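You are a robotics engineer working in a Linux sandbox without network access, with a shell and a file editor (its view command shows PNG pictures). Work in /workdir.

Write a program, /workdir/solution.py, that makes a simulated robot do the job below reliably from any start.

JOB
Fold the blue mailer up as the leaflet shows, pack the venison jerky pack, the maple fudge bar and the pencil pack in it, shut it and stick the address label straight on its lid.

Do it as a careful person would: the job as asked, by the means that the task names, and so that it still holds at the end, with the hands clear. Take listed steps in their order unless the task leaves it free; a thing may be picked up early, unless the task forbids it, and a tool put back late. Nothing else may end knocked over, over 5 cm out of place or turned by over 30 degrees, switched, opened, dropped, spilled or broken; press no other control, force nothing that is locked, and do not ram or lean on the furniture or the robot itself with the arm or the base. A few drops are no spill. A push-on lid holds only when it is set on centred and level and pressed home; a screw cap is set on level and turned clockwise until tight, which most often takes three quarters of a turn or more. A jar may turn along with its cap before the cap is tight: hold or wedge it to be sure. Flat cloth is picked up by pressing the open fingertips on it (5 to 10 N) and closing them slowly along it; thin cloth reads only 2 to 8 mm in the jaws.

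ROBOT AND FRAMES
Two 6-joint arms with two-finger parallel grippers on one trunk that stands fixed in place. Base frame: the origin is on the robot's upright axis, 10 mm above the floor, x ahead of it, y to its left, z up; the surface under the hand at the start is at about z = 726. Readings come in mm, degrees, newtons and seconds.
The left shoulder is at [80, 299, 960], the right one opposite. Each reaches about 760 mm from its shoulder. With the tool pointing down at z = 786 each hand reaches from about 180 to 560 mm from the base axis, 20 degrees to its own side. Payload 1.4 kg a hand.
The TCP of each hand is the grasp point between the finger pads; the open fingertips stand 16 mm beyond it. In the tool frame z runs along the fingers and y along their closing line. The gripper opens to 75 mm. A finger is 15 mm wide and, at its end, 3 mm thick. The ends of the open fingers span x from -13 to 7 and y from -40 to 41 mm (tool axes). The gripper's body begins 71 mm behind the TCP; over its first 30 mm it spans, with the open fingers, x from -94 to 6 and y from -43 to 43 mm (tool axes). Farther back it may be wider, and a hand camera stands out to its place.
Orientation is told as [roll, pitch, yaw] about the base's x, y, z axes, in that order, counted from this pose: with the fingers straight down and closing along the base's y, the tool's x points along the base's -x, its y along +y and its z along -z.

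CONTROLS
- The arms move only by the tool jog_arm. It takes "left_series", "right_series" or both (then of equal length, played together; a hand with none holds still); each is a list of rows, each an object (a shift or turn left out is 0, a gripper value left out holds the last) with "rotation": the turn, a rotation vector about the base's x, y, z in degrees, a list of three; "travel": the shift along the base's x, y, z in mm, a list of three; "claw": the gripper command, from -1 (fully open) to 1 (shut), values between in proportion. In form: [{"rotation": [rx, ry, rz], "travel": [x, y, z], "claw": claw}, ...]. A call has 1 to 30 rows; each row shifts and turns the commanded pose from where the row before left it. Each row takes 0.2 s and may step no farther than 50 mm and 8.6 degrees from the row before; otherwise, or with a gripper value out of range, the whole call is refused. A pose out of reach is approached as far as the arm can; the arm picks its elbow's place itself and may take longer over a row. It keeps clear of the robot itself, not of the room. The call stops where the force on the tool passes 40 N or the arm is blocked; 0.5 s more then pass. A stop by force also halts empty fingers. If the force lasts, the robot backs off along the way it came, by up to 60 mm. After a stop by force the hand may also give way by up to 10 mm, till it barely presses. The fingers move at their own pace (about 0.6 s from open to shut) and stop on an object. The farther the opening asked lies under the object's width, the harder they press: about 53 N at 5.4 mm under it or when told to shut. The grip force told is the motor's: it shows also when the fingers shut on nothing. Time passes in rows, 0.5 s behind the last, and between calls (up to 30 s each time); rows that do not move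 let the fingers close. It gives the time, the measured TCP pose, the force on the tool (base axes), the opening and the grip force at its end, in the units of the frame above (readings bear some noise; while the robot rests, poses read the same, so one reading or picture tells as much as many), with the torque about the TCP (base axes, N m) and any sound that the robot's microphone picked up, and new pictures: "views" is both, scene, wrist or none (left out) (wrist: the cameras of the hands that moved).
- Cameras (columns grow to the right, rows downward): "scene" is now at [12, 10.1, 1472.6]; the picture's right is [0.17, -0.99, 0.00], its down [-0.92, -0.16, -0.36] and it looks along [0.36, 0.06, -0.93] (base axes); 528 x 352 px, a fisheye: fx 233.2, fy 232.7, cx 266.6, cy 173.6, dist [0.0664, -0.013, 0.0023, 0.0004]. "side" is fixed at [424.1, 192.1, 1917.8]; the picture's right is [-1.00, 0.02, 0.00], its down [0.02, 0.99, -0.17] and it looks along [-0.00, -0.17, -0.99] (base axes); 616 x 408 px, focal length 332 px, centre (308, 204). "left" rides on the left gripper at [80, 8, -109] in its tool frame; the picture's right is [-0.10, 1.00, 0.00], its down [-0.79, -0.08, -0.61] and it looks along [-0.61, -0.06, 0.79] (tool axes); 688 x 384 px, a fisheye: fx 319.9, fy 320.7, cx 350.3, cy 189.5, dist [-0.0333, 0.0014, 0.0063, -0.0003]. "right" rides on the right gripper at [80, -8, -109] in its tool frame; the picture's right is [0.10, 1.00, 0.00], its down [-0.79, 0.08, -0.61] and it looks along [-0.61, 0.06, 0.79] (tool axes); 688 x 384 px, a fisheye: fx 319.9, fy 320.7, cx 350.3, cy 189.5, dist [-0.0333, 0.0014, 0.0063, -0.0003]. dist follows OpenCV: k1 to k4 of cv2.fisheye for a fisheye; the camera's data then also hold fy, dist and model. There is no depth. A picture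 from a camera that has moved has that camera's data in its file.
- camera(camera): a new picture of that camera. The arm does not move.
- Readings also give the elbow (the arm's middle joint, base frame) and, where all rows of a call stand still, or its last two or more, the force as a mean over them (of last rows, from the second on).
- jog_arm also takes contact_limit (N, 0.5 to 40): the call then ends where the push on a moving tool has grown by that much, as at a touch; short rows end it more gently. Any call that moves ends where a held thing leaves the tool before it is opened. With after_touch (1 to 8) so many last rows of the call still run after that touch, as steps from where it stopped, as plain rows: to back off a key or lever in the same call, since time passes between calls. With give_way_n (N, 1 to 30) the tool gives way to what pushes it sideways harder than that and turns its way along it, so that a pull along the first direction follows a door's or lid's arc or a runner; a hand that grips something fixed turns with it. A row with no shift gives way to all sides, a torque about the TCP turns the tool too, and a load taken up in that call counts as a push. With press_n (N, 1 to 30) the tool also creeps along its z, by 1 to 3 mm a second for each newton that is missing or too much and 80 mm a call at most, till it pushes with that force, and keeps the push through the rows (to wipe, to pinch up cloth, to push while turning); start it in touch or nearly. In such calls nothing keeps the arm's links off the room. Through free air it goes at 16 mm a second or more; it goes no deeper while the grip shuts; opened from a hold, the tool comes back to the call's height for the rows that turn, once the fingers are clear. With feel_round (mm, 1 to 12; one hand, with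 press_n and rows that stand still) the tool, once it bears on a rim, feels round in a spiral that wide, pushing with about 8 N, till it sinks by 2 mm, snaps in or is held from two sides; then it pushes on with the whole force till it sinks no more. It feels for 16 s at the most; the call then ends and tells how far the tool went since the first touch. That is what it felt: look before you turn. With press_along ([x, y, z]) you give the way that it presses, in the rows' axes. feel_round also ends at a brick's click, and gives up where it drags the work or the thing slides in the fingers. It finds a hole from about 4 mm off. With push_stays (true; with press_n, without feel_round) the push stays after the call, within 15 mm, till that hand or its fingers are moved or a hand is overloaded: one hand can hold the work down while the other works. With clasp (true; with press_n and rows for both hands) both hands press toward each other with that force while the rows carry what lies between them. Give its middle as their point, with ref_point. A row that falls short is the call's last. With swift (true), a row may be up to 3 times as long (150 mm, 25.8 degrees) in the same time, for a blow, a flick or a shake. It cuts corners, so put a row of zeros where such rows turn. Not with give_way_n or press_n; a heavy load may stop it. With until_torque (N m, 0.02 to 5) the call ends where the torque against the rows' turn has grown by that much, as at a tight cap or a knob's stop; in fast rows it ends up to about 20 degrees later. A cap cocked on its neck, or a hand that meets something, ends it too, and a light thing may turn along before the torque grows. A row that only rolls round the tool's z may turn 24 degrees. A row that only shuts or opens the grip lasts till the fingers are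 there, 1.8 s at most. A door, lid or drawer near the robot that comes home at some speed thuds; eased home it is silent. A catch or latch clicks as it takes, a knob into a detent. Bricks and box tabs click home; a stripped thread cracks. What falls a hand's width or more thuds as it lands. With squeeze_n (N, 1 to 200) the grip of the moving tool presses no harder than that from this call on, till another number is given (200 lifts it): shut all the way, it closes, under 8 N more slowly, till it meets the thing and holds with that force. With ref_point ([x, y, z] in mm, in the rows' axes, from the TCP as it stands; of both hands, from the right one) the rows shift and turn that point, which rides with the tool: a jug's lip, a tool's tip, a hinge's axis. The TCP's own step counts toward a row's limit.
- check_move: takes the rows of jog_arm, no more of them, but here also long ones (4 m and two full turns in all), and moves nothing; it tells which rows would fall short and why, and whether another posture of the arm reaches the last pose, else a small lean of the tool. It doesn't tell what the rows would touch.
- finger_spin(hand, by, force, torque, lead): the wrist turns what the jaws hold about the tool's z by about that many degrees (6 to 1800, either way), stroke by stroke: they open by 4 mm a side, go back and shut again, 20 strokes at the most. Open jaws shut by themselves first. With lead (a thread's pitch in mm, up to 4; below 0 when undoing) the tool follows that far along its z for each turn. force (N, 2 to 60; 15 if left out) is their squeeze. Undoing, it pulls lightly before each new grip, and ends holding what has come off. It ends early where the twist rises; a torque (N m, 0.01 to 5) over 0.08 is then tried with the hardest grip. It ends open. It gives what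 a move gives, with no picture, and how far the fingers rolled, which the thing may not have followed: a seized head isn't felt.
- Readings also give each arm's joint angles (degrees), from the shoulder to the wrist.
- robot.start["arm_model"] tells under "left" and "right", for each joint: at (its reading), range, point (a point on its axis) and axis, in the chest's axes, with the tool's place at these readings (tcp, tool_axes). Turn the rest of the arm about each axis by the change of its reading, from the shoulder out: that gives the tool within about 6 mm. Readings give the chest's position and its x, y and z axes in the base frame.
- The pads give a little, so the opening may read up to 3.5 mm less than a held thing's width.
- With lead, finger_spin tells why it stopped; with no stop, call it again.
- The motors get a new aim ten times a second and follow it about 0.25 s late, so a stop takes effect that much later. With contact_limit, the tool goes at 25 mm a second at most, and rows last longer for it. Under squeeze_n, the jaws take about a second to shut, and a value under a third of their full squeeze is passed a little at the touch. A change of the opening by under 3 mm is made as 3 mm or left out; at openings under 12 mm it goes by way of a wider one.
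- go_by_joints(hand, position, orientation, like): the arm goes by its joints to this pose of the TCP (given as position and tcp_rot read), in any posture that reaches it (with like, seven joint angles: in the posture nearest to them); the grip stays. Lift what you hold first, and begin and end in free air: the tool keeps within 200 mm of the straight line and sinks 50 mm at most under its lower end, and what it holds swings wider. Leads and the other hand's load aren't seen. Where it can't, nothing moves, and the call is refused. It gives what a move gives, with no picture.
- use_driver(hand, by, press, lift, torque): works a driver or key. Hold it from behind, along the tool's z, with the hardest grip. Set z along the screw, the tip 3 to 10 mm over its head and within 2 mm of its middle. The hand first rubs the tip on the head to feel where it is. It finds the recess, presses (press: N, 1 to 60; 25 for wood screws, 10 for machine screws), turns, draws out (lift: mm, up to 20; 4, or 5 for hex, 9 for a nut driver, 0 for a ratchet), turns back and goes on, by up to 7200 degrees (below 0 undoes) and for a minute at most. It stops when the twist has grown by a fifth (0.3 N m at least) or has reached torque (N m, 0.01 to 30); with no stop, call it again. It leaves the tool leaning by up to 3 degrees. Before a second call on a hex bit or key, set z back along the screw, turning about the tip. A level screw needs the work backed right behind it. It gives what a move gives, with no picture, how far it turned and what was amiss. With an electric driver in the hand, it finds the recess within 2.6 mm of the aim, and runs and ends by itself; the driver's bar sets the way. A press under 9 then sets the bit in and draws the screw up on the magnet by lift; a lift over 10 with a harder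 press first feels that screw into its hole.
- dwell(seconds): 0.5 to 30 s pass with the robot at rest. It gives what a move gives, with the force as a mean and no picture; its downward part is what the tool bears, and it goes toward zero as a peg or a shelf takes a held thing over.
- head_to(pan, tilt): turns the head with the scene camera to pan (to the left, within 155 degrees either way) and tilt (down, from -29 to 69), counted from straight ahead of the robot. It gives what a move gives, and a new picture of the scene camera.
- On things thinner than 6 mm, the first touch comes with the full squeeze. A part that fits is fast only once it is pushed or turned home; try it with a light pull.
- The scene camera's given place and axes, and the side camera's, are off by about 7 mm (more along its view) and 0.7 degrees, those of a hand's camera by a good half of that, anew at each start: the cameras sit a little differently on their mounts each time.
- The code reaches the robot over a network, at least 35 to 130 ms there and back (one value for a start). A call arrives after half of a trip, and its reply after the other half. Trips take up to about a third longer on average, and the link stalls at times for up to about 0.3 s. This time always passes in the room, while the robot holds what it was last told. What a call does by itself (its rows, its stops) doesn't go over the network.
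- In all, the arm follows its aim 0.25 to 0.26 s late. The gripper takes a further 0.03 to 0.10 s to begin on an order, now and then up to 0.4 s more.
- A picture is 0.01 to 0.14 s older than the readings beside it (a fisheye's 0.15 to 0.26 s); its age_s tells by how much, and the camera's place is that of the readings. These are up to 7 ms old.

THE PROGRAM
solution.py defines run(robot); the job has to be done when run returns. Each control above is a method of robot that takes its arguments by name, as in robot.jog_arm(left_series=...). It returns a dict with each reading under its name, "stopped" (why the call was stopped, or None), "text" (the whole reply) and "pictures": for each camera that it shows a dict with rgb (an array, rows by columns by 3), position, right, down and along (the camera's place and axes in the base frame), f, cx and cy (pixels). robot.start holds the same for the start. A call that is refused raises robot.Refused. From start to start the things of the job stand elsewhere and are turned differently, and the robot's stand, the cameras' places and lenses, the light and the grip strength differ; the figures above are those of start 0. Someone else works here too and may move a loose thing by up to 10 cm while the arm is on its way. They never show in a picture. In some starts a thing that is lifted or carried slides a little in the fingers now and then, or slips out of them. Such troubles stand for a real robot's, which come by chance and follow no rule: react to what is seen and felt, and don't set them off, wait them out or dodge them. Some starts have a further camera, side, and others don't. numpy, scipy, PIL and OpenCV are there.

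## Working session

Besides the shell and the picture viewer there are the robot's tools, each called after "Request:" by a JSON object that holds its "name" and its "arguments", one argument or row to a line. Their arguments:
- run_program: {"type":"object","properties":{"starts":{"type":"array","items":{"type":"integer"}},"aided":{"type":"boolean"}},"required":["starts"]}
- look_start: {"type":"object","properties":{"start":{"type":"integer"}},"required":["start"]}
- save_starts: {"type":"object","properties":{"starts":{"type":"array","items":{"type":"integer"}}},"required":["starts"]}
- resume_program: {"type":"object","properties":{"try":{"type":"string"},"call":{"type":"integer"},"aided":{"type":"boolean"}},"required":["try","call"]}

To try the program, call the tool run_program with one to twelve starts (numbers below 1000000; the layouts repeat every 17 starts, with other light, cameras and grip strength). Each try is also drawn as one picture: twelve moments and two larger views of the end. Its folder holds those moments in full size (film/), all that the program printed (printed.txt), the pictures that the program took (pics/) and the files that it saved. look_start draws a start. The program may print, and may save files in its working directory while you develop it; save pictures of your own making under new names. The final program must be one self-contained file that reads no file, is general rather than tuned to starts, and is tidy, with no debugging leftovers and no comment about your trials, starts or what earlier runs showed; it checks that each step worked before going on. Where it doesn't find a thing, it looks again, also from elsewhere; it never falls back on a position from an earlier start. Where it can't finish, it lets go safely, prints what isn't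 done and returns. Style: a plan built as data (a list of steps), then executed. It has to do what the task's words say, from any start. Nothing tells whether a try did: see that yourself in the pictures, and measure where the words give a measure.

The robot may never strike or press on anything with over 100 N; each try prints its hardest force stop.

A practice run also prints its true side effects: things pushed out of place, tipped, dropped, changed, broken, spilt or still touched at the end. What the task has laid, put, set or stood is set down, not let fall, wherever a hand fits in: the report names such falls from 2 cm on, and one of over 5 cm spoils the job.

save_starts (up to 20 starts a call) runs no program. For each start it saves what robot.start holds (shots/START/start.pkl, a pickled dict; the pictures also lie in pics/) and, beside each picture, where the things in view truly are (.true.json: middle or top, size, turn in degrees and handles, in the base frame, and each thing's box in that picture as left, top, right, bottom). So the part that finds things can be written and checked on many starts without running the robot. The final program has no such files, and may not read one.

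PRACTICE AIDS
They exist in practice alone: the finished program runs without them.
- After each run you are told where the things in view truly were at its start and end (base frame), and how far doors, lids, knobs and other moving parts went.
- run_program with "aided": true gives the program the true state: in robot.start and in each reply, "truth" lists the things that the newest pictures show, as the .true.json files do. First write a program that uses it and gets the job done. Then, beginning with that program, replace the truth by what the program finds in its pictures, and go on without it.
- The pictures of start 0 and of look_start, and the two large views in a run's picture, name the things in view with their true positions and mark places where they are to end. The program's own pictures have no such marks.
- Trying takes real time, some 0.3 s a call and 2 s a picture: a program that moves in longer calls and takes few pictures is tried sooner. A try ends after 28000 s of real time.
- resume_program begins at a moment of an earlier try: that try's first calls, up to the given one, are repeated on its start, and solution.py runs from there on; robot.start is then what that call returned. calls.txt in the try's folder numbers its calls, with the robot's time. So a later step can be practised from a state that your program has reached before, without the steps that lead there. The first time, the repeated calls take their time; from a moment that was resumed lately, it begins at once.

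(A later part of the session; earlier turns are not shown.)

```bash
cd /workdir && cat src/e_job.py
```

```text
# ---------------------------------------------------------------- carrying out a plan

# A step makes its acts from what is known by then.  It is done when the creases named in
# `folds` are seen within their ranges and its `test`, if any, holds.  The steps after a
# `vital` one cannot do without it.
Step = namedtuple("Step", "name acts folds test vital", defaults=({}, None, True))
Act = namedtuple("Act", "verb arguments options")
ATTEMPTS = 6
SLIP, TRAIL = 0.15, 13
ROOM = Frame([0, 0, 0], -90)


def act(verb, *arguments, **options):
    return Act(verb, arguments, options)


class Needs:
    """The reach and the room that those of the acts need which work on the mailer."""

    def __init__(self, acts):
        last, poses, balls = {}, {}, [NO_LOAD]
        for verb, arguments, options in acts:
            if verb in ("move", "travel") and "frame" not in options:
                for aim in itertools.chain(*[[step] if isinstance(step, Aim) else step for step in arguments]):
                    before = last.get(aim.side, Aim(aim.side, jaws=0, point=TIP))
                    now = last[aim.side] = Aim(*[old if new is None else new for old, new in zip(before, aim)])
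                    if now.at is not None and now.rot is not None:
                        pose = now.at - now.rot @ now.point, now.rot
                        poses.setdefault(now.side, []).append(pose)
                        balls.append(placed(np.vstack([hand_balls(round(now.jaws)), WRIST_LINK]), *pose))
        self.poses = {side: [np.array(column) for column in zip(*rows)] for side, rows in poses.items()}
        self.balls = np.vstack(balls)
        self.balls = self.balls[np.unique(self.balls // 10, axis=0, return_index=True)[1]]

    def spare(self, frame, clutter):
        """How many mm are left at the tightest place."""
        balls = placed(self.balls, frame.origin, frame.axes)
        margins = [inverse(side, frame.to_base(tcp), frame.axes @ rot)[1] for side, (tcp, rot) in self.poses.items()]
        return np.concatenate([*margins, clutter.distance(balls[:, :3]) - balls[:, 3], [100]]).min()


def between(start, end, share):
    return Frame(start.origin + share * (end.origin - start.origin), start.yaw + share * wrap(end.yaw - start.yaw))


def apart(a, b):
    """By about how many mm a thing of the mailer's size differs between two frames."""
    return norm(a.origin - b.origin) + 2 * abs(wrap(a.yaw - b.yaw))


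class Job(Rig):
    def __init__(self, robot):
        super().__init__(robot)
        self.table = None
        self.places = {}
        self.facts = set()
        self.taken = None  # the thing that was gripped last, and the aim at which it was
        self.earlier = self.views = None  # the belief and the pictures of the last look at the mailer

    # ---- looking

    def overview(self):
        self.travel(*[Aim(side, [side * 530, 240, 940], hold_rot(-side * 50), 0, TIP) for side in SIDES], frame=ROOM)
        return self.picture(HEAD)

    def find_blank(self):
        for pan in (0, 25, -25):
            self.call("head_to", pan=pan, tilt=66)
            view = self.overview()
            self.casts[HEAD] *= view.colour_cast()
            if self.belief.search(view, np.arange(-180, 180, 12)) > 0.4 and self.belief.update([view], 24) > 0.6:
                self.table, self.clutter = table_layout(view, self.belief)
                return
        raise Trouble("no flat blue mailer is to be seen")

    def viewpoints(self, side, frame, count=12):
        """Varied poses in which the hand's camera sees the blank, in an order that makes a short way."""
        clearance, (eye, axes) = self.clearance_test(side, 0), self.belief.mounts[side]
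        found = []
        for u, v, z, turn, front, out in self.random.uniform([-40, -120, 75, -60, -20, -15],
                                                             [240, 130, 200, 100, 45, 40], (3000, 6)):
            aim = Aim(side, [side * u, v, z], hold_rot(side * turn, front, side * out), 0, TIP)
            rot = frame.axes @ aim.rot
            tcp = frame.to_base(aim.at) - rot @ TIP
            joints, margin = inverse(side, tcp, rot)
            facing = rot @ axes[:, 2] @ unit(self.belief.frame.to_base([0, 60, 0]) - tcp - rot @ eye)
            if len(found) < count and margin > 24 and facing > 0.85 and clearance(joints) > 45:
                found.append((aim, joints))
        tour = [found.pop(np.argmax([aim.at[2] for aim, _ in found]))]
        while found:
            tour.append(found.pop(np.argmin([abs(joints - tour[-1][1]).max() for _, joints in found])))
        return [aim for aim, _ in tour]

    def calibrate(self):
        """Learn the errors of the arms from how their cameras see the flat blank."""
        belief = self.belief = Belief(self.belief.mounts)
        self.find_blank()
        for side in SIDES:
            frame, fits = self.stage(), []
            for aim in self.viewpoints(side, frame):
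                self.travel(aim, frame=frame, room=35)
                view = self.picture(side)
                self.casts[side] *= view.colour_cast() ** (1 / (1 + len(fits)))
                fits.append(belief.try_update([view], 50 if sum(fits) < 3 else 20, 0.7))
            if np.mean(fits) < 0.7:
                raise Trouble("the pictures of the blank do not agree with each other")
            view = self.overview()
            if belief.agreement([view]) < 0.88:
                raise Trouble("the blank has been moved")
        belief.fix_errors()
        self.table, self.clutter = table_layout(view, belief)
        self.note_places(view)
        self.earlier = belief.mean.copy()
        self.facts.add("calibrated")

    def spot(self, thing, view):
        if thing is LABEL:
            return find_label(view, self.belief.table + LABEL_LEVEL, grown(self.clutter.heights == FEEDER_HEIGHT, 25))
        return find_pack(view, thing, self.belief.table + TRAY_FLOOR, self.table)

    def note_places(self, view):
        self.places.update({thing: frame for thing in [*PACKS, LABEL] if (frame := self.spot(thing, view))})

    def look_for(self, thing):
        """Find a thing anew: with the head's camera, or else with the hands' from all over the table."""
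        self.places.pop(thing, None)
        self.note_places(self.overview())
        for side in SIDES[::-1] if thing is LABEL else SIDES:
            for u, v, turn in ((430, 330, 0), (330, 240, 0), (480, 230, 0), (380, 440, 0), (230, 350, 0), (170, 290, 90)):
                if thing not in self.places:
                    self.travel(Aim(side, [side * u, v, 940], hold_rot(side * turn, (v - 330) / 12), OPEN, TIP), frame=ROOM)
                    self.note_places(self.picture(side))
        if thing not in self.places:
            raise Trouble(f"the {thing.name} is nowhere to be seen")

    def sight(self, side, thing):
        """Check and sharpen a thing's place with the camera of the hand that is about to take it."""
        frame, seen = self.places[thing], self.spot(thing, self.picture(side))
        if seen:
            seen = self.places[thing] = Frame(seen.origin, frame.yaw + wrap(seen.yaw - frame.yaw, 180))
        else:
            self.look_for(thing)
        if not seen or apart(frame, seen) > 45:
            raise Trouble(f"the {thing.name} is not where it was")
        vars(frame).update(vars(seen))  # the acts that follow refer to this very frame

    def stage(self):
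        """A frame near the mailer round which both hands can move freely."""
        return Frame(np.clip(self.belief.frame.origin, [350, -100, 0], [430, 100, np.inf]), -90)

    def peek(self, *sides):
        """Check and sharpen the mailer's place with the cameras of the hands that are about to touch it."""
        self.belief.loosen(4, 4)
        if not self.belief.try_update([self.picture(side) for side in sides], 20, 0.55):
            raise Trouble("the mailer is not where it was")

    def inspect(self, parts=()):
        """Look at the mailer with all three cameras.  The creases of `parts` may be anywhere."""
        self.travel(*[Aim(side, [side * 165, -30, 190], hold_rot(side * 75, 0, side * 20), 0, TIP) for side in SIDES],
                    frame=self.stage())
        belief, views = self.belief, [self.picture(side) for side in NAME]
        self.move([Aim(side, [side * 270, -30, 190], pace=40) for side in SIDES], frame=self.stage())
        expected, tried = belief.mean.copy(), []
        for guess, widely in ((expected, False), (expected, True), (self.earlier, True)):
            belief.mean = guess.copy()
            if widely:
                belief.search(views[1], np.arange(-60, 61, 10))
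                belief.update(views, 30)
                for part in [*parts] * min(2, len(parts)):
                    belief.scan(views, part, np.arange(-48, 141, 4))
            belief.loosen(8, 8)
            fit = belief.update(views, 24)
            tried.append((min(fit + 0.1, belief.agreement(views)), belief.mean, belief.cov))
            if tried[-1][0] > 0.92:
                break
        quality, belief.mean, belief.cov = max(tried, key=lambda entry: entry[0])
        if quality < 0.7:
            raise Trouble("the mailer does not look as it should")
        self.earlier, self.views = belief.mean.copy(), views

    # ---- keeping the mailer where the hands can work on it

    def easiest(self, aims, frame, lift=0):
        """The first of the aims with enough reach and room, or else the best, and the mm that it has to spare."""
        clearance = self.clearance_test(aims[0].side, aims[0].jaws)

        def spare(aim, place):
            rot = frame.axes @ aim.rot
            joints, margin = inverse(aim.side, frame.to_base(place) - rot @ aim.point, rot)
            return min(12, margin, clearance(joints) + 35)

        spares = [min(spare(aim, place) for place in (aim.at, aim.at + lift * UP, backed(aim, 120).at)) for aim in aims]
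        return aims[np.argmax(spares)], max(spares)

    def make_room(self, coming):
        """Shift the mailer if the first of the coming lists of acts does not fit where it lies."""
        needs = [Needs(acts) for acts in coming]
        card = self.belief.frame.to_local(card_points(*self.belief.poses()))

        def lying(frame):
            return min(self.clutter.distance(frame.to_base(card)).min(), within(self.table, frame.origin) - 50)

        def merit(pose, ahead=len(needs)):
            frame = Frame([*pose[:2], start.origin[2]], pose[2])
            spare = [min(lying(between(start, frame, share)) + 8 for share in (0.3, 0.5, 0.7)), lying(frame)]
            spare += [some.spare(frame, self.clutter) for some in needs[:ahead]]
            weights = np.r_[1, 1, 1, 0.12 * 0.8 ** np.arange(ahead - 1)]
            return weights @ sum(np.clip(spare, -40, limit) for limit in (8, 16, 26)) - 0.02 * apart(start, frame)

        for _ in range(4):
            start = self.belief.frame
            here = np.array([*start.origin[:2], start.yaw])
            if min(needs[0].spare(start, self.clutter), lying(start) + 5) > 4:
                return
            guesses = sorted(self.random.uniform([280, -220, -135], [500, 120, -45], (500, 3)), key=partial(merit, ahead=1))
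            guesses = [here, *sorted(guesses[-40:], key=merit)[-2:]]
            x, y, yaw = best = max((climb(merit, guess, [20, 20, 8], 2) for guess in guesses), key=merit)
            if merit(best) < merit(here) + 8:
                return
            self.shift(Frame([x, y, start.origin[2]], yaw))
            self.inspect()

    def handles(self, side, spots, jaws, goal):
        """The aim at one of the spots from which the hand can best take the mailer to the goal."""
        start = self.belief.frame
        card = start.to_local(card_points(*self.belief.poses()))
        standing = cKDTree(np.vstack([card[card[:, 2] > spots[0][2] + 20], [0, 0, -500]]))

        def spare(aim):
            needs = Needs([act("move", aim, aim._replace(at=aim.at + [0, 0, 45]))])
            beside = (standing.query(needs.balls[:, :3])[0] - needs.balls[:, 3]).min()
            return min(25, beside + 10, *[needs.spare(between(start, goal, share), self.clutter) for share in (0, 0.6, 1.2)])

        return max((Aim(side, np.multiply(spot, [side, 1, 1]), hold_rot(side * turn, front, side * out), jaws, TIP)
                    for front in (0, 15, 30, -15) for spot in spots
                    for turn, out in ([(0, 0)] if jaws else itertools.product((0, 40, 80), (5, 20)))), key=spare)

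    def shift(self, goal):
        """Take the mailer by its side walls to the goal, or else slide it with fingertips pressed on it."""
        belief, start = self.belief, self.belief.frame
        shut = belief.angle("lid") > 30
        walls = [side for side in SIDES if belief.angle(("outer", side)) > 80 and not shut]
        flat = [(150, 0, 3), *([(70, 165, 3)] if belief.angle("back") < 10 else [])]
        aims = [self.handles(side, [(95, -5, 52), (95, -35, 52)], 34, goal) for side in walls]
        aims = aims or [self.handles(side, [(72, 25, 77)] if shut else flat, 0, goal) for side in SIDES]

        def hands(share, rise=0, **more):
            frame = between(start, goal, share)
            return [Aim(aim.side, start.to_local(frame.to_base(aim.at + [0, 0, rise])),
                        rot_z(frame.yaw - start.yaw) @ aim.rot, **more) for aim in aims]

        self.travel(*hands(0, 45, jaws=aims[0].jaws, point=TIP))
        self.peek(*[aim.side for aim in aims])
        if walls:
            self.move(hands(0, pace=12), frame=start)
            self.grip(walls, 200, (5, 13), "a side wall")
            belief.expect_at(goal)
            self.move(*[hands(share, 4, pace=10) for share in np.linspace(0, 1, 5)], hands(1, rows=3),
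                      hands(1, jaws=34, rows=3), hands(1, 45), frame=start)
            return
        # The fingertips slip on the card, and the soft arms trail behind while they pull.
        far = 1 + SLIP
        leads = [TRAIL * unit(end.at - aim.at) * min(1, norm(end.at - aim.at) / 8) for aim, end in zip(aims, hands(far))]
        pulls = [[aim._replace(at=aim.at + lead) for aim, lead in zip(hands(share, 5, pace=7), leads)]
                 for share in np.linspace(0, far, 5)]
        self.move(hands(0, 5, pace=12), frame=start)
        belief.expect_at(goal)
        self.move(hands(0, 5, rows=6), *pulls, pulls[-1], hands(far, 5, rows=2), frame=start, press_n=3, press_along=[0, 0, -1])
        self.move(hands(far, 50), frame=start)
        for side in SIDES:
            self.settle(side)

    # ---- the other acts

    def expect(self, angles):
        for part, angle in angles.items():
            self.belief.expect(part, angle, 8)

    def listen(self):
        self.clicks = 0

    def until(self, test, *ways):
        """Try one list of acts after the other till the test holds."""
        for acts in ways:
            if not test(self):
                self.carry_out(acts)

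    def arrived(self, side, way, slack):
        """Check that the hand has got as far along this way as it was to go."""
        if self.arms[side].lag @ self.belief.frame.axes @ way > slack:
            raise Trouble(f"something is in the {NAME[side]} hand's way")

    def holds(self, side, widths, what):
        if not widths[0] <= self.arms[side].opening <= widths[1]:
            self.taken = None
            raise Trouble(f"the {NAME[side]} hand does not hold {what}")

    def grip(self, sides, squeeze, widths, what, jaws=0):
        """Close the jaws, wait till they stand still, and check the width of what they hold."""
        for _ in range(8):
            before = [self.arms[side].opening for side in sides]
            self.move([Aim(side, jaws=jaws, rows=2) for side in sides], squeeze_n=squeeze)
            if np.allclose(before, [self.arms[side].opening for side in sides], atol=0.35):
                break
        for side in sides:
            self.holds(side, widths, what)

    def take(self, thing, aim, squeeze, widths):
        self.grip([aim.side], squeeze, widths, f"the {thing.name}")
        self.taken = thing, aim

    def release(self, aim):
        self.move(aim, squeeze_n=200)
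        self.taken = None

    def put_back(self):
        thing, aim = self.taken
        frame = self.places[thing]
        self.travel(backed(aim, 120, jaws=None), frame=frame)
        self.move(backed(aim, 2, jaws=None, pace=10), backed(aim, 2, rows=4), backed(aim, 120), frame=frame)

    def withdraw(self):
        """Let go of the mailer, and draw hands that are close to something away."""
        empty = [side for side in SIDES if not self.taken or self.taken[1].side != side]
        with suppress(Trouble):
            self.move([Aim(side, jaws=min(OPEN, opening + 14) if (opening := self.arms[side].opening) > 1 else 0,
                           point=TIP, push=NO_PUSH, rows=3) for side in empty], squeeze_n=200)
        for side in 3 * SIDES:
            arm, posture = self.arms[side], self.posture(side)
            clearance = self.clearance_test(side, arm.opening)
            tips = [posture.tcp + posture.rot @ [0, y * arm.opening / 2, 12] for y in SIDES]

            def freedom(shift):
                way = [inverse(side, posture.tcp + share * shift, posture.rot) for share in (0.3, 0.6, 1)]
                crossed = sum(card_depth(tip, shift[None], *self.belief.poses())[0] < 1.2 for tip in tips)
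                spare = sum(min(clearance(joints), 15) + 5 * min(margin, 0) for joints, margin in way)
                return spare - 60 * crossed - norm(shift[:2]) / 3

            if clearance(inverse(side, *posture[:2])[0]) < 12:
                ways = [UP, -posture.rot[:, 2], (0, -side, 0), (0, -2 * side, -0.8), (-1, 0, 0), (-1, 0, -0.8), (-1, -side, 0)]
                shift = max((35 * np.add(way, UP) for way in (ways if side in empty else ways[:1])), key=freedom)
                with suppress(Trouble):
                    self.move(Aim(side, self.place_of(side, ROOM) + shift @ ROOM.axes, pace=10), frame=ROOM)

    # ---- steps

    def carry_out(self, acts):
        for verb, arguments, options in acts:
            getattr(self, verb)(*arguments, **options)

    def is_done(self, step):
        folded = all(low <= self.belief.angle(part) <= high for part, (low, high) in step.folds.items())
        return folded and (step.test is None or step.test(self))

    def attempt(self, step, later):
        if "calibrated" in self.facts and not self.taken:
            self.make_room([coming.acts(self) for coming in [step, *later]])
        self.views = None
        self.carry_out(step.acts(self))

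    def achieve(self, step, later):
        """Attempt a step till a look at the mailer shows that it is done."""
        attempts, known = 0, len(self.facts)
        for _ in range(3 * ATTEMPTS):
            try:
                if "calibrated" in self.facts and not self.views:
                    self.inspect(step.folds)
                if self.is_done(step):
                    return True
                if attempts >= (ATTEMPTS if step.vital else 1) + 2 * (len(self.facts) - known):
                    break
                attempts += 1
                self.attempt(step, later)
            except Trouble as trouble:
                print(f"{step.name}: {trouble}")
                self.views = None
                self.withdraw()
        if self.taken:
            with suppress(Trouble):
                self.put_back()
        return False

    def perform(self, plan):
        """Carry the steps out in their order; returns those that are not done."""
        undone = []
        for number, step in enumerate(plan):
            if any(earlier.vital for earlier in undone) or not self.achieve(step, plan[number + 1:number + 9]):
                undone.append(step)
        return undone
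```

```bash
cd /workdir && cat src/f_plan.py
```

```text
# ---------------------------------------------------------------- the acts of each step

go, fly, arrived, peek, sight, expect, grip, holds, take, release, look_for = (partial(act, verb) for verb in (
    "move", "travel", "arrived", "peek", "sight", "expect", "grip", "holds", "take", "release", "look_for"))
ONE_CARD, ONE_LABEL = (0.7, 9), (0.15, 3)


def pause(side, seconds):
    return Aim(side, rows=round(5 * seconds))


def swing(hinge, flat, up=UP):
    """Places on a flap that turns about its hinge from `flat` toward `up`, or `behind` it."""
    def place(angle, radius, behind=0.0):
        c, s = np.cos(angle * RAD), np.sin(angle * RAD)
        return hinge + np.multiply(flat, radius * c + behind * s) + np.multiply(up, radius * s - behind * c)

    return place


def sweep(start, end, pitch):
    return np.linspace(start, end, int(np.ceil(abs(end - start) / pitch)) + 1)


def press(side, place, force):
    return go(Aim(side, place + 7 * UP), Aim(side, place, pace=4), Aim(side, push=down(force)))


def over(side, place, rise=80):
    """A shut hand above the place where it is to hold the mailer down."""
    return Aim(side, place + rise * UP, hold_rot(0, 15, side * 22), 0, TIP)


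def lift_off(side, place, rise=80):
    return go(Aim(side, push=NO_PUSH), Aim(side, place + rise * UP))


def pinch_up(side, part, place, outward, rot, finger):
    """Press one fingertip down by a crease, catch the flap's edge with the other, and rock it up."""
    width = 2 * abs(finger[1])
    return [fly(Aim(side, place + 45 * UP, rot(3.2), width, finger)), peek(side),
            press(side, place, 22),
            go(Aim(side, place - 2 * np.array(outward), jaws=width - 18), pause(side, 1.2),
               Aim(side, rot=rot(-2), rows=18), squeeze_n=9),
            go(Aim(side, rot=rot(-35)), pause(side, 4)), expect({part: 20}),
            go(Aim(side, jaws=OPEN, rows=3), Aim(side, rot=rot(-10), push=NO_PUSH),
               Aim(side, place + 4 * np.array(outward) + 50 * UP), squeeze_n=200)]


def start_front(job):
    return pinch_up(RIGHT, "front", [55, -61, 2.5], [0, -1, 0], lambda lean: hold_rot(90, lean), [0, -37.5, 16])


def fold_front(job):
    """Push the wall far over, so that it springs back to upright."""
    wall, hold, now = swing([70, -59, 1.5], [0, -1, 0]), [-38, 45, 3], job.belief.angle("front")

    def pushing(angle):
        rot = rot_y(25) @ hold_rot(90, np.interp(angle, [20, 90], [8, 0]))
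        return Aim(RIGHT, wall(angle, 70, 1) - 15 * UP, rot, OPEN, [0, 37.5, 16], [0, 2.5 + angle / 30, 0], rows=3)

    first = np.clip(now - 15, 20, 80)
    entry = pushing(first).at + [0, -12, -4]
    return [fly(pushing(first)._replace(at=entry + 55 * UP), over(LEFT, hold)), peek(LEFT, RIGHT),
            press(LEFT, hold, 30),
            go(Aim(RIGHT, entry, pace=12), Aim(RIGHT, entry + [0, 12, 0], push=[0, 3, 0], pace=4),
               *map(pushing, sweep(first, 90, 10))),
            go(*[Aim(RIGHT, wall(a, 59, 1.5), push=wall(a, 0, -7) - wall(a, 0)) for a in sweep(100, 163, 10)],
               pause(RIGHT, 5)),
            expect({"front": 92, ("front ear", LEFT): -38, ("front ear", RIGHT): -38}),
            go(*[Aim(RIGHT, wall(a, 59, 1.5), push=NO_PUSH) for a in sweep(150, 85, 20)], Aim(RIGHT, wall(82, 110))),
            lift_off(LEFT, hold)]


def fold_front_ear(side, job):
    part, hold = ("front ear", side), [-side * 125, 25, 3]
    tilt = rot_x(90 - job.belief.angle("front"))
    ear, now = swing([side * 95, -59, 1.5] + tilt @ (43.5 * UP), [side, 0, 0], [0, 1, 0]), job.belief.angle(part)

    def holding(angle, rise=0, **more):
        return Aim(side, ear(angle, 35) + rise * UP, hold_rot(side * (max(angle, 12) - 90)), **more)

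    first = max(now, 12)
    return [fly(holding(now, 65, jaws=OPEN if now < 30 else 30, point=TIP), over(-side, hold)), peek(LEFT, RIGHT),
            press(-side, hold, 30), go(holding(now, pace=20)),
            go(holding(first, jaws=14, rows=4)), grip([side], 12, ONE_CARD, "the ear"),
            go(*map(holding, sweep(first, 144, 6)), pause(side, 5)), expect({part: 87}),
            go(*map(holding, sweep(138, 90, 6)), Aim(side, jaws=20, rows=2), holding(90, 65), squeeze_n=200),
            lift_off(-side, hold)]


def start_back_ear(side, job):
    return pinch_up(side, ("back ear", side), [side * 86, 85, 2.5], [side, 0, 0],
                    lambda lean: rot_y(side * lean) @ hold_rot(0, 24), [6, side * 35, 16])


def fold_back_ear(side, job):
    part, hold = ("back ear", side), [-side * 55, 80, 3]
    ear, first = swing([side * 95, 85, 1.5], [side, 0, 0]), np.clip(job.belief.angle(part) - 15, 20, 80)
    rot = rot_y(side * 10) @ hold_rot(0, 20)

    def pushing(angle):
        return Aim(side, ear(angle, 50 + (angle - 20) / 18, 1) - 11 * UP, rot, 60, [6, -side * 30, 16])

    entry = pushing(first).at + [side * 14, 0, -2.7]
    return [fly(pushing(first)._replace(at=entry + 45 * UP), over(-side, hold)), peek(LEFT, RIGHT),
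            press(-side, hold, 20),
            go(Aim(side, entry, pace=12), Aim(side, entry - [side * 13, 0, 0], pace=6), *map(pushing, sweep(first, 90, 10))),
            go(*[Aim(side, ear(a, 43)) for a in sweep(100, 150, 10)], pause(side, 5)), expect({part: 88}),
            go(*[Aim(side, ear(a, 43, 1.5)) for a in sweep(140, 80, 20)], Aim(side, [side * 110, 85, 100])),
            lift_off(-side, hold)]


def crank(side, angle, lean, rise=0, **more):
    """A hand at a back ear, by which it turns the back wall."""
    place = swing([side * 95, 59, 1.5], [0, 1, 0])(angle + 40, 46)
    return Aim(side, place + rise * np.array([0, -0.3, 1]), hold_rot(0, lean), **more)


def take_crank(side, angle, lean):
    return [fly(crank(side, angle, lean, 55, jaws=34, point=TIP)), peek(side),
            go(crank(side, angle, lean, pace=15)), grip([side], 200, ONE_CARD, "the back ear")]


def at_wall(side, u, z, lean=None, jaws=None, **more):
    """A hand in the middle of a side wall, its wrist leaning outward."""
    return Aim(side, np.array([side * u, -4, z]), None if lean is None else rot_y(side * lean) @ hold_rot(0, 30), jaws, **more)


def has_clicked(job):
    return job.clicks >= 2


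def seat_tabs(side):
    """Squeeze the inner wall's foot over its slots, ease the grip, and press on the wall's top with the palm."""
    def seating(lean, force):
        return [go(at_wall(side, 91, 16, 0, 18, point=TIP, pace=10), pause(side, 0.2), at_wall(side, 95, 14, 0, 0),
                   pause(side, 0.6), at_wall(side, 96, 14, lean, rows=3), pause(side, 0.6)),
                go(at_wall(side, 98, 9, rows=2), Aim(side, point=PALM, push=down(force)), pause(side, 1.6), squeeze_n=5),
                go(Aim(side, jaws=16), pause(side, 1), Aim(side, push=NO_PUSH), squeeze_n=200)]

    return act("until", has_clicked, seating(-4, 22), seating(-6, 27), seating(-2, 30), seating(-5, 30))


def leave_wall(side):
    return go(Aim(side, jaws=30, point=TIP, push=NO_PUSH, rows=3), at_wall(side, 95, 110, 0))


def roll_wall(side, meanwhile=()):
    """With a finger under the flap: raise the outer wall, bend the rest over the ears, and press the tabs home."""
    outer, inner = swing([98, 0, 1.5], [1, 0, 0]), swing([98, 0, 74.5], UP, [-1, 0, 0])

    def straddle(inside, outside=None, spread=1.0, **more):
        across = spread * np.array([65, -37.5]) if outside is None else np.subtract(outside, inside)
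        jaws = min(norm(across), OPEN)
        return at_wall(side, *(inside + unit(across) * jaws / 2), np.arctan2(-across[1], across[0]) / RAD, jaws, **more)

    return [go(*[at_wall(side, *outer(angle, 130)[::2], pace=12) for angle in sweep(20, 50, 10)],
               *[at_wall(side, *outer(angle, 128)[::2], 30, pace=15) for angle in sweep(60, 97, 10)]),
            expect({("outer", side): 90}), act("listen"),
            go(at_wall(side, *inner(30, 52)[::2], pace=3), pause(side, 1.6)),
            go(*[straddle(inner(30, 50)[::2], spread=share, rows=2) for share in sweep(0.16, 1, 0.17)],
               straddle(inner(45, 52)[::2], pace=3), pause(side, 1.6)),
            go(*[straddle(inner(angle, 52)[::2], pace=5) for angle in (60, 75)]), *meanwhile,
            expect({("ridge", side): 90, ("inner", side): 90, ("front ear", side): 90, ("back ear", side): 90}),
            go(straddle((44, 72), (104, 42), pace=5), straddle((47, 50), (99, 34), pace=6),
               straddle((58, 28), (99, 24), pace=6), straddle((68, 15), (100, 15), pace=6), pause(side, 0.4)),
            seat_tabs(side), leave_wall(side)]


def fold_left_wall(job):
    """The hands crank the back wall up by turns.  The right one keeps hold of it,
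    and lifts the blank so that the left one gets under the side flap."""
    now = job.belief.angle("back")
    taken = 55 if now < 35 else min(now, 86)

    def holding(angle, **more):
        return crank(RIGHT, angle, angle - min(taken, 50), **more)

    raising = take_crank(RIGHT, taken, taken - min(taken, 50))
    if now < 35:
        raising = [*take_crank(LEFT, now, 0), go(*[crank(LEFT, angle, angle - now) for angle in sweep(now, taken, 5)]),
                   expect({"back": taken}), *raising, go(Aim(LEFT, jaws=30, rows=3), crank(LEFT, taken, 35, 55))]
    lifted = holding(92, pace=12)
    return [*raising, go(*map(holding, sweep(taken, 92, 5))), expect({"back": 90}),
            fly(at_wall(LEFT, 275, 30, 40, 0, point=TIP)),
            go(lifted._replace(at=lifted.at + 45 * UP, rot=rot_y(4) @ lifted.rot)),
            go(at_wall(LEFT, 265, 12, pace=15), at_wall(LEFT, 228, 11, pace=15), at_wall(LEFT, 229, 18),
               holding(86, pace=12), Aim(RIGHT, push=down(8))),
            holds(RIGHT, ONE_CARD, "the back ear"), expect({("outer", LEFT): 9, "back": 86}), peek(LEFT, HEAD),
            *roll_wall(LEFT, [go(holding(91, push=down(12)))]),
            go(Aim(RIGHT, jaws=14, push=NO_PUSH, rows=3), holding(91, rise=65))]


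def fold_right_wall(job):
    """The left hand tips the box by its left wall so that the right gets under its flap."""
    return [fly(at_wall(LEFT, 95, 105, 0, 34, point=TIP), at_wall(RIGHT, 266, 60, 30, 0, point=TIP)), peek(LEFT, RIGHT),
            go(at_wall(LEFT, 95, 35, pace=20)), grip([LEFT], 200, (5, 13), "the left wall"),
            go(at_wall(LEFT, 103, 37, 14), at_wall(RIGHT, 255, 50), at_wall(RIGHT, 215, 50, pace=15),
               [at_wall(RIGHT, 220, 48), at_wall(LEFT, 95, 35, 0, rows=12)], Aim(LEFT, push=down(15))),
            *roll_wall(RIGHT), leave_wall(LEFT)]


def press_tabs(side, job):
    return [fly(at_wall(side, 93, 105, 0, 40, point=TIP)), peek(side), go(at_wall(side, 88, 16, pace=15)),
            seat_tabs(side), leave_wall(side)]


def nearer_hand(frame):
    return LEFT if frame.origin[1] > 0 else RIGHT


def approach(thing, aim, frame):
    """Come near a thing, and find it anew on the way."""
    return [fly(backed(aim, 120), frame=frame), sight(aim.side, thing),
            go(backed(aim, 60), pause(aim.side, 0.4), frame=frame), sight(aim.side, thing)]


def slide(pack, distance, job):
    """Press on a pack with the fingertips and slide it sideways."""
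    frame = job.places[pack]
    aim, _ = job.easiest([Aim(nearer_hand(frame), (pack.size[2] - 4) * UP, rot_z(flip) @ hold_rot(0, lean), 40, CORNER)
                          for lean in (10, 25, 35, 45) for flip in (0, 180)], frame)
    slid = aim._replace(at=aim.at + [0, distance, 0])
    return [fly(backed(aim, 60), frame=frame),
            go(aim._replace(pace=8), slid._replace(pace=6), backed(slid, 70), frame=frame), look_for(pack)]


def lay_in(pack, aim, job):
    """Put the pack on the stack, with the wrist leaning away from the open lid."""
    side, (_, width, height) = aim.side, pack.size
    level = CARD + height * len(job.facts.intersection(PACKS))
    laid = Aim(side, np.array([0, 7, level + aim.at[2] + 5]),
               hold_rot(side * 90, 12, side * np.arcsin(abs(aim.rot[0, 2])) / RAD), point=TIP)
    return [fly(backed(laid, 125 - level), load=[(x, 0, 12, 24) for x in (-40, 0, 40)]),
            holds(side, (width - 8, width + 8), f"the {pack.name}"), peek(-side, HEAD),
            go(backed(laid, 15, pace=15), laid._replace(pace=4)), release(Aim(side, jaws=width + 9, rows=4)),
            go(backed(laid, 20, pace=8), backed(laid, 110 - level))]


def pack_in(pack, job):
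    if job.taken:
        return lay_in(*job.taken, job)
    if pack not in job.places:
        return [look_for(pack)]
    frame, width = job.places[pack], pack.size[1]
    side = nearer_hand(frame)
    aim, spare = job.easiest(
        [Aim(side, (3 + abs(front) / 2) * UP, rot_z(flip) @ hold_rot(side * 90, front, side * along), width + 22, TIP)
         for front in (0, 5, -5, 10, -10) for along in (10, 20) for flip in (0, 180)], frame)
    toward = frame.to_local(shoulder(side))[:2]
    far = spare < 6 and norm(toward) > 520
    for other in [other for other in PACKS if other != pack and other in job.places and other not in job.facts]:
        half = np.divide(other.size, 2)
        u, v, _ = frame.to_local(job.places[other].to_base(lattice(-half, half, 8))).T
        if (crowding := v[(abs(u) < 18) & (abs(v) < width / 2 + 15)]).size:
            return slide(pack, -30 * np.sign(crowding.mean()), job)
        if far and np.any((abs(u) < 60) & (abs(v - 65 * np.sign(toward[1])) < 45)):
            return pack_in(other, job)
    if far:
        return slide(pack, 85 * np.sign(toward[1]), job)
    return [*approach(pack, aim, frame), go(backed(aim, 25), aim._replace(pace=7), frame=frame), arrived(side, -UP, 5),
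            take(pack, aim, 6, (width - 8, width + 8)),
            go(backed(aim, 25, jaws=0, pace=7), backed(aim, 110, jaws=0), frame=frame),
            *lay_in(pack, aim, job)]


def is_packed(pack, job):
    """Note the packs that show inside the box; the next one laid in will hide them."""
    inside = region(job.belief.frame, [-86, -55], [86, 55])
    for some, view in itertools.product(PACKS, job.views):
        colour, shown = view.from_above(pack_colour(view, some), job.belief.table + 30)
        if (colour * shown * inside).sum() * MAP_PITCH ** 2 > 0.3 * some.size[0] * some.size[1]:
            job.facts.add(some)
    return pack in job.facts


LID_HINGE = np.array([0, 59, 74.5])


def on_lid(u, lid, radius, above=0.0):
    return swing(LID_HINGE + [u, 0, 0], UP, [0, -1, 0])(lid, radius, above)


def on_tuck(lid, tuck, radius, above=0.0):
    return swing(on_lid(0, lid, 114.5), UP, [0, -1, 0])(lid + tuck, radius, above)


def at_tuck(place, lean=15, **more):
    """The corner of the shut right fingertip, at a place beside the thumb notch."""
    return Aim(RIGHT, np.add(place, [30, 0, 0]), hold_rot(90, lean, 30), 0, CORNER, **more)


def at_wing(side, fold, lid, out=48, high=66, **more):
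    place = swing([side * 87, 0, high], [side, 0, 0], [0, -1, 0])(fold, out)
    return Aim(side, LID_HINGE + rot_x(lid) @ place, rot_x(lid) @ rot_z(side * (90 - fold)) @ hold_rot(0, 29), point=TIP, **more)


def leave_wing(side):
    return go(at_wing(side, 92, 45, jaws=12, rows=3), at_wing(side, 92, 45, 50, 100), Aim(side, [side * 125, -40, 115]),
              Aim(side, [side * 190, -30, 165], hold_rot(side * 20, 30)))


def lower_lid(job):
    """Fold both wings and lead them into the box.  The right hand then takes over
    at the tuck flap and holds the lid down till its crease has set."""
    lid, folds = min(job.belief.angle("lid"), 45), {side: job.belief.angle(("wing", side)) for side in SIDES}

    def wings(share, lid, **more):
        return [at_wing(side, now + share * (92 - now), lid, **more) for side, now in folds.items()]

    return [fly(*wings(0, lid, out=80, high=120, jaws=34)), peek(LEFT, RIGHT),
            go(wings(0, lid, pace=12)), grip(SIDES, 200, ONE_CARD, "the lid's wing"),
            go(*[wings(0, angle) for angle in sweep(lid, 0, 5)], *[wings(share, 0) for share in sweep(0, 1, 0.045)],
               wings(1, 0, rows=8)),
            expect({("wing", side): 90 for side in SIDES}),
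            go(*[wings(1, angle) for angle in sweep(0, 45, 3)]), expect({"lid": 60}),
            leave_wing(RIGHT),
            go(at_tuck([110, -45, 205]), at_tuck(on_tuck(45, 0, 38, 16)), at_tuck(on_tuck(45, 0, 38, 2), pace=8)),
            leave_wing(LEFT),
            go(*[at_tuck(on_tuck(angle, 0, 38, 2)) for angle in sweep(50, 90, 5)], pause(RIGHT, 5)),
            go(*[at_tuck(on_tuck(angle, 0, 38, 2)) for angle in sweep(85, 40, 5)])]


PIN = np.array([-95, 15, 76])


def pin_box(aim):
    """Pin the box down by its left wall, with the right hand at the aim."""
    return [fly(Aim(LEFT, PIN + [-25, 0, 50], hold_rot(0, 0, -20), 0, TIP), aim), peek(LEFT, RIGHT), press(LEFT, PIN, 25)]


def crease_tuck(job):
    """Press the lid flat and bend the tuck flap over the front wall's edge."""
    lid, tuck, bent = job.belief.angle("lid"), job.belief.angle("tuck"), swing([0, -60, 74], [0, -1, 0], -UP)
    return [*pin_box(at_tuck(on_tuck(lid, tuck, 42, 30))),
            go(*[at_tuck(on_tuck(angle, tuck, 42, 2), pace=12) for angle in sweep(lid, 88, 6)],
               *[at_tuck(bent(angle, 42, 5), 15 + angle / 4, pace=8) for angle in sweep(max(tuck, 10), 50, 10)],
               pause(RIGHT, 4)),
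            expect({"lid": 70, "tuck": 32}),
            go(at_tuck(bent(25, 50, 5), 20), at_tuck([0, -150, 70], 20, pace=12)),
            go(Aim(LEFT, push=NO_PUSH), Aim(LEFT, PIN + [-25, 0, 50]))]


def close_lid(start):
    return [go(*[Aim(LEFT, on_lid(-68, angle, 70, 3), pace=5) for angle in sweep(start, 90, 5)],
               Aim(LEFT, push=down(15)), pause(LEFT, 3)),
            expect({"lid": 91, "tuck": 89}), lift_off(LEFT, on_lid(-80, 90, 70), 60)]


def tuck_in(job):
    """Push the flap's edge back over the front wall and wedge it there with the
    fingertip, down which it slides into the box as the left hand shuts the lid."""
    edge = on_tuck(job.belief.angle("lid"), job.belief.angle("tuck"), 66) - LID_HINGE
    reach, bearing = norm(edge), np.arctan2(-edge[1], edge[2]) / RAD

    def pushing(radius, **more):
        angle = np.interp(radius, [128, max(reach - 10, 130)], [80.5, bearing])
        return at_tuck(on_lid(0, angle, radius) - [0, 1, 11], np.clip(angle - 65, -5, 22), **more)

    return [*pin_box(pushing(reach + 30)),
            go(pushing(reach + 8), *[pushing(radius, pace=5, push=[0, 3, 0]) for radius in sweep(reach - 3, 106, 8)],
               pause(RIGHT, 3)),
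            expect({"lid": 55, "tuck": 112}),
            go(at_tuck([0, -46, 62], 20, pace=5), at_tuck([0, -49, 60], 20, push=NO_PUSH)), arrived(RIGHT, [0, 1, 0], 5),
            go(Aim(LEFT, push=NO_PUSH), Aim(LEFT, [-115, 20, 110]), Aim(LEFT, [-115, 20, 160], hold_rot(0, 0, -28)),
               Aim(LEFT, on_lid(-68, 34, 70, 3)), *[Aim(LEFT, on_lid(-68, angle, 70, 3), pace=5) for angle in sweep(40, 64, 5)]),
            go([at_tuck([0, -54, 82], 20, pace=5), Aim(LEFT, on_lid(-68, 70, 70, 3))],
               at_tuck([0, -78, 100], 20), at_tuck([40, -90, 140], 20)),
            *close_lid(75)]


def press_lid(job):
    lid = job.belief.angle("lid")
    return [fly(Aim(LEFT, on_lid(-68, lid, 70, 45), hold_rot(0, 0, -28), 0, TIP)), peek(LEFT), *close_lid(lid - 5)]


def peel_label(aim, frame):
    """Bend the end that overhangs the feeder up with one finger, pinch it, and peel the label off."""
    end = swing(np.array([0, -14, 0]), [0, -1, 0])

    def raising(angle, jaws, **more):
        return aim._replace(at=end(angle, 28) + rot_x(30) @ [0, jaws / 2 + 1, -16], **more)

    return [*approach(LABEL, aim, frame),
            go(aim._replace(pace=15), *[raising(angle, 40, pace=4) for angle in (0, 18, 36)],
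               raising(60, 0, rows=3)._replace(jaws=24), pause(aim.side, 0.4), frame=frame),
            take(LABEL, aim, 200, ONE_LABEL),
            go(*[Aim(aim.side, [0, v, z], pace=3) for v, z in ((-18, 19), (-10, 29), (0, 54), (0, 100))], frame=frame)]


def lay_label(aim):
    """Lower the label till its far end lies on the lid, pin that end, let go, and press the rest down."""
    side, spots = aim.side, [np.array([LABEL_U, v, 76]) for v in (30, 0, -30)]

    def holding(v, z, lean=30, **more):
        return Aim(side, [LABEL_U, v, z], rot_x(lean) @ aim.rot, point=aim.point, **more)

    return [fly(holding(-30, 180, 15), load=[(-25, 0, 50, 45)]),
            fly(Aim(-side, [-side * 90, 10, 140], hold_rot(-side * 90, 0, -side * 30), 0, CORNER)),
            holds(side, ONE_LABEL, "the label"), peek(-side),
            go(holding(-21, 121), holding(-23, 102, pace=4), holding(-26, 90, pace=3)),
            go(Aim(-side, spots[0] + 25 * UP)), press(-side, spots[0], 8),
            release(holding(-26, 93, jaws=12, rows=4)),
            go(holding(-70, 103, pace=4), holding(-85, 125), holding(-85, 150, 15)._replace(at=[side * 140, -70, 150])),
            *[some for last, spot in zip(spots, spots[1:]) for some in (
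                lift_off(-side, last, 20), press(-side, spot, 8), go(pause(-side, 0.6)))],
            lift_off(-side, spots[-1], 60)]


def stick_label(job):
    if job.taken:
        return lay_label(job.taken[1])
    if LABEL not in job.places:
        return [look_for(LABEL)]
    frame = job.places[LABEL]
    side = nearer_hand(frame)
    aim, _ = job.easiest([Aim(side, np.array([0, -62, -3]), hold_rot(-side * 90, 30, side * tilt), 40, [-8, 0, 16])
                          for tilt in (35, 28, 42, 20, 12)], frame, 130)
    return peel_label(aim, frame) + lay_label(aim)


def is_labelled(job):
    frame = job.belief.frame
    labels = [find_label(view, job.belief.table + LABEL_LEVEL, region(frame, [-55, -20], [55, 20])) for view in job.views]
    return any(label and abs(wrap(label.yaw - frame.yaw)) < 10 for label in labels)


LABEL_U = 20
UPRIGHT, SHUT = (82, 98), {"lid": (87, 100), "tuck": (70, 125)}
PLAN = [
    Step("find the blank and learn the arms' errors", lambda job: [act("calibrate")], test=lambda job: "calibrated" in job.facts),
    Step("lift the front wall's edge", start_front, {"front": (10, 120)}),
    Step("fold the front wall up", fold_front, {"front": (82, 105), **{("front ear", side): (-60, 120) for side in SIDES}}),
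    *[Step(f"fold the {NAME[side]} front ear in", partial(fold_front_ear, side), {("front ear", side): (70, 110)})
      for side in (RIGHT, LEFT)],
    *[step for side in (RIGHT, LEFT) for step in (
        Step(f"lift the {NAME[side]} back ear's edge", partial(start_back_ear, side), {("back ear", side): (10, 120)}),
        Step(f"fold the {NAME[side]} back ear in", partial(fold_back_ear, side), {("back ear", side): (70, 110)}))],
    Step("fold the back wall and the left wall", fold_left_wall, {"back": UPRIGHT, ("outer", LEFT): UPRIGHT}),
    Step("click the left wall's two tabs home", partial(press_tabs, LEFT), test=has_clicked, vital=False),
    Step("fold the right wall", fold_right_wall, {("outer", RIGHT): UPRIGHT}),
    Step("click the right wall's two tabs home", partial(press_tabs, RIGHT), test=has_clicked, vital=False),
    *[Step(f"pack the {pack.name}", partial(pack_in, pack), test=partial(is_packed, pack)) for pack in PACKS],
    Step("lead the lid's wings into the box", lower_lid, {"lid": (40, 100), **{("wing", side): (75, 110) for side in SIDES}}),
    Step("crease the tuck flap", crease_tuck, {"lid": (30, 100), "tuck": (22, 140)}),
    Step("tuck the flap in", tuck_in, {"lid": (72, 100), "tuck": (75, 125)}),
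    Step("press the lid shut", press_lid, SHUT),
    Step("stick the address label on the lid", stick_label, test=is_labelled),
    Step("leave the lid shut", press_lid, SHUT),
]


def run(robot):
    for step in Job(robot).perform(PLAN):
        print("Not done:", step.name)
```

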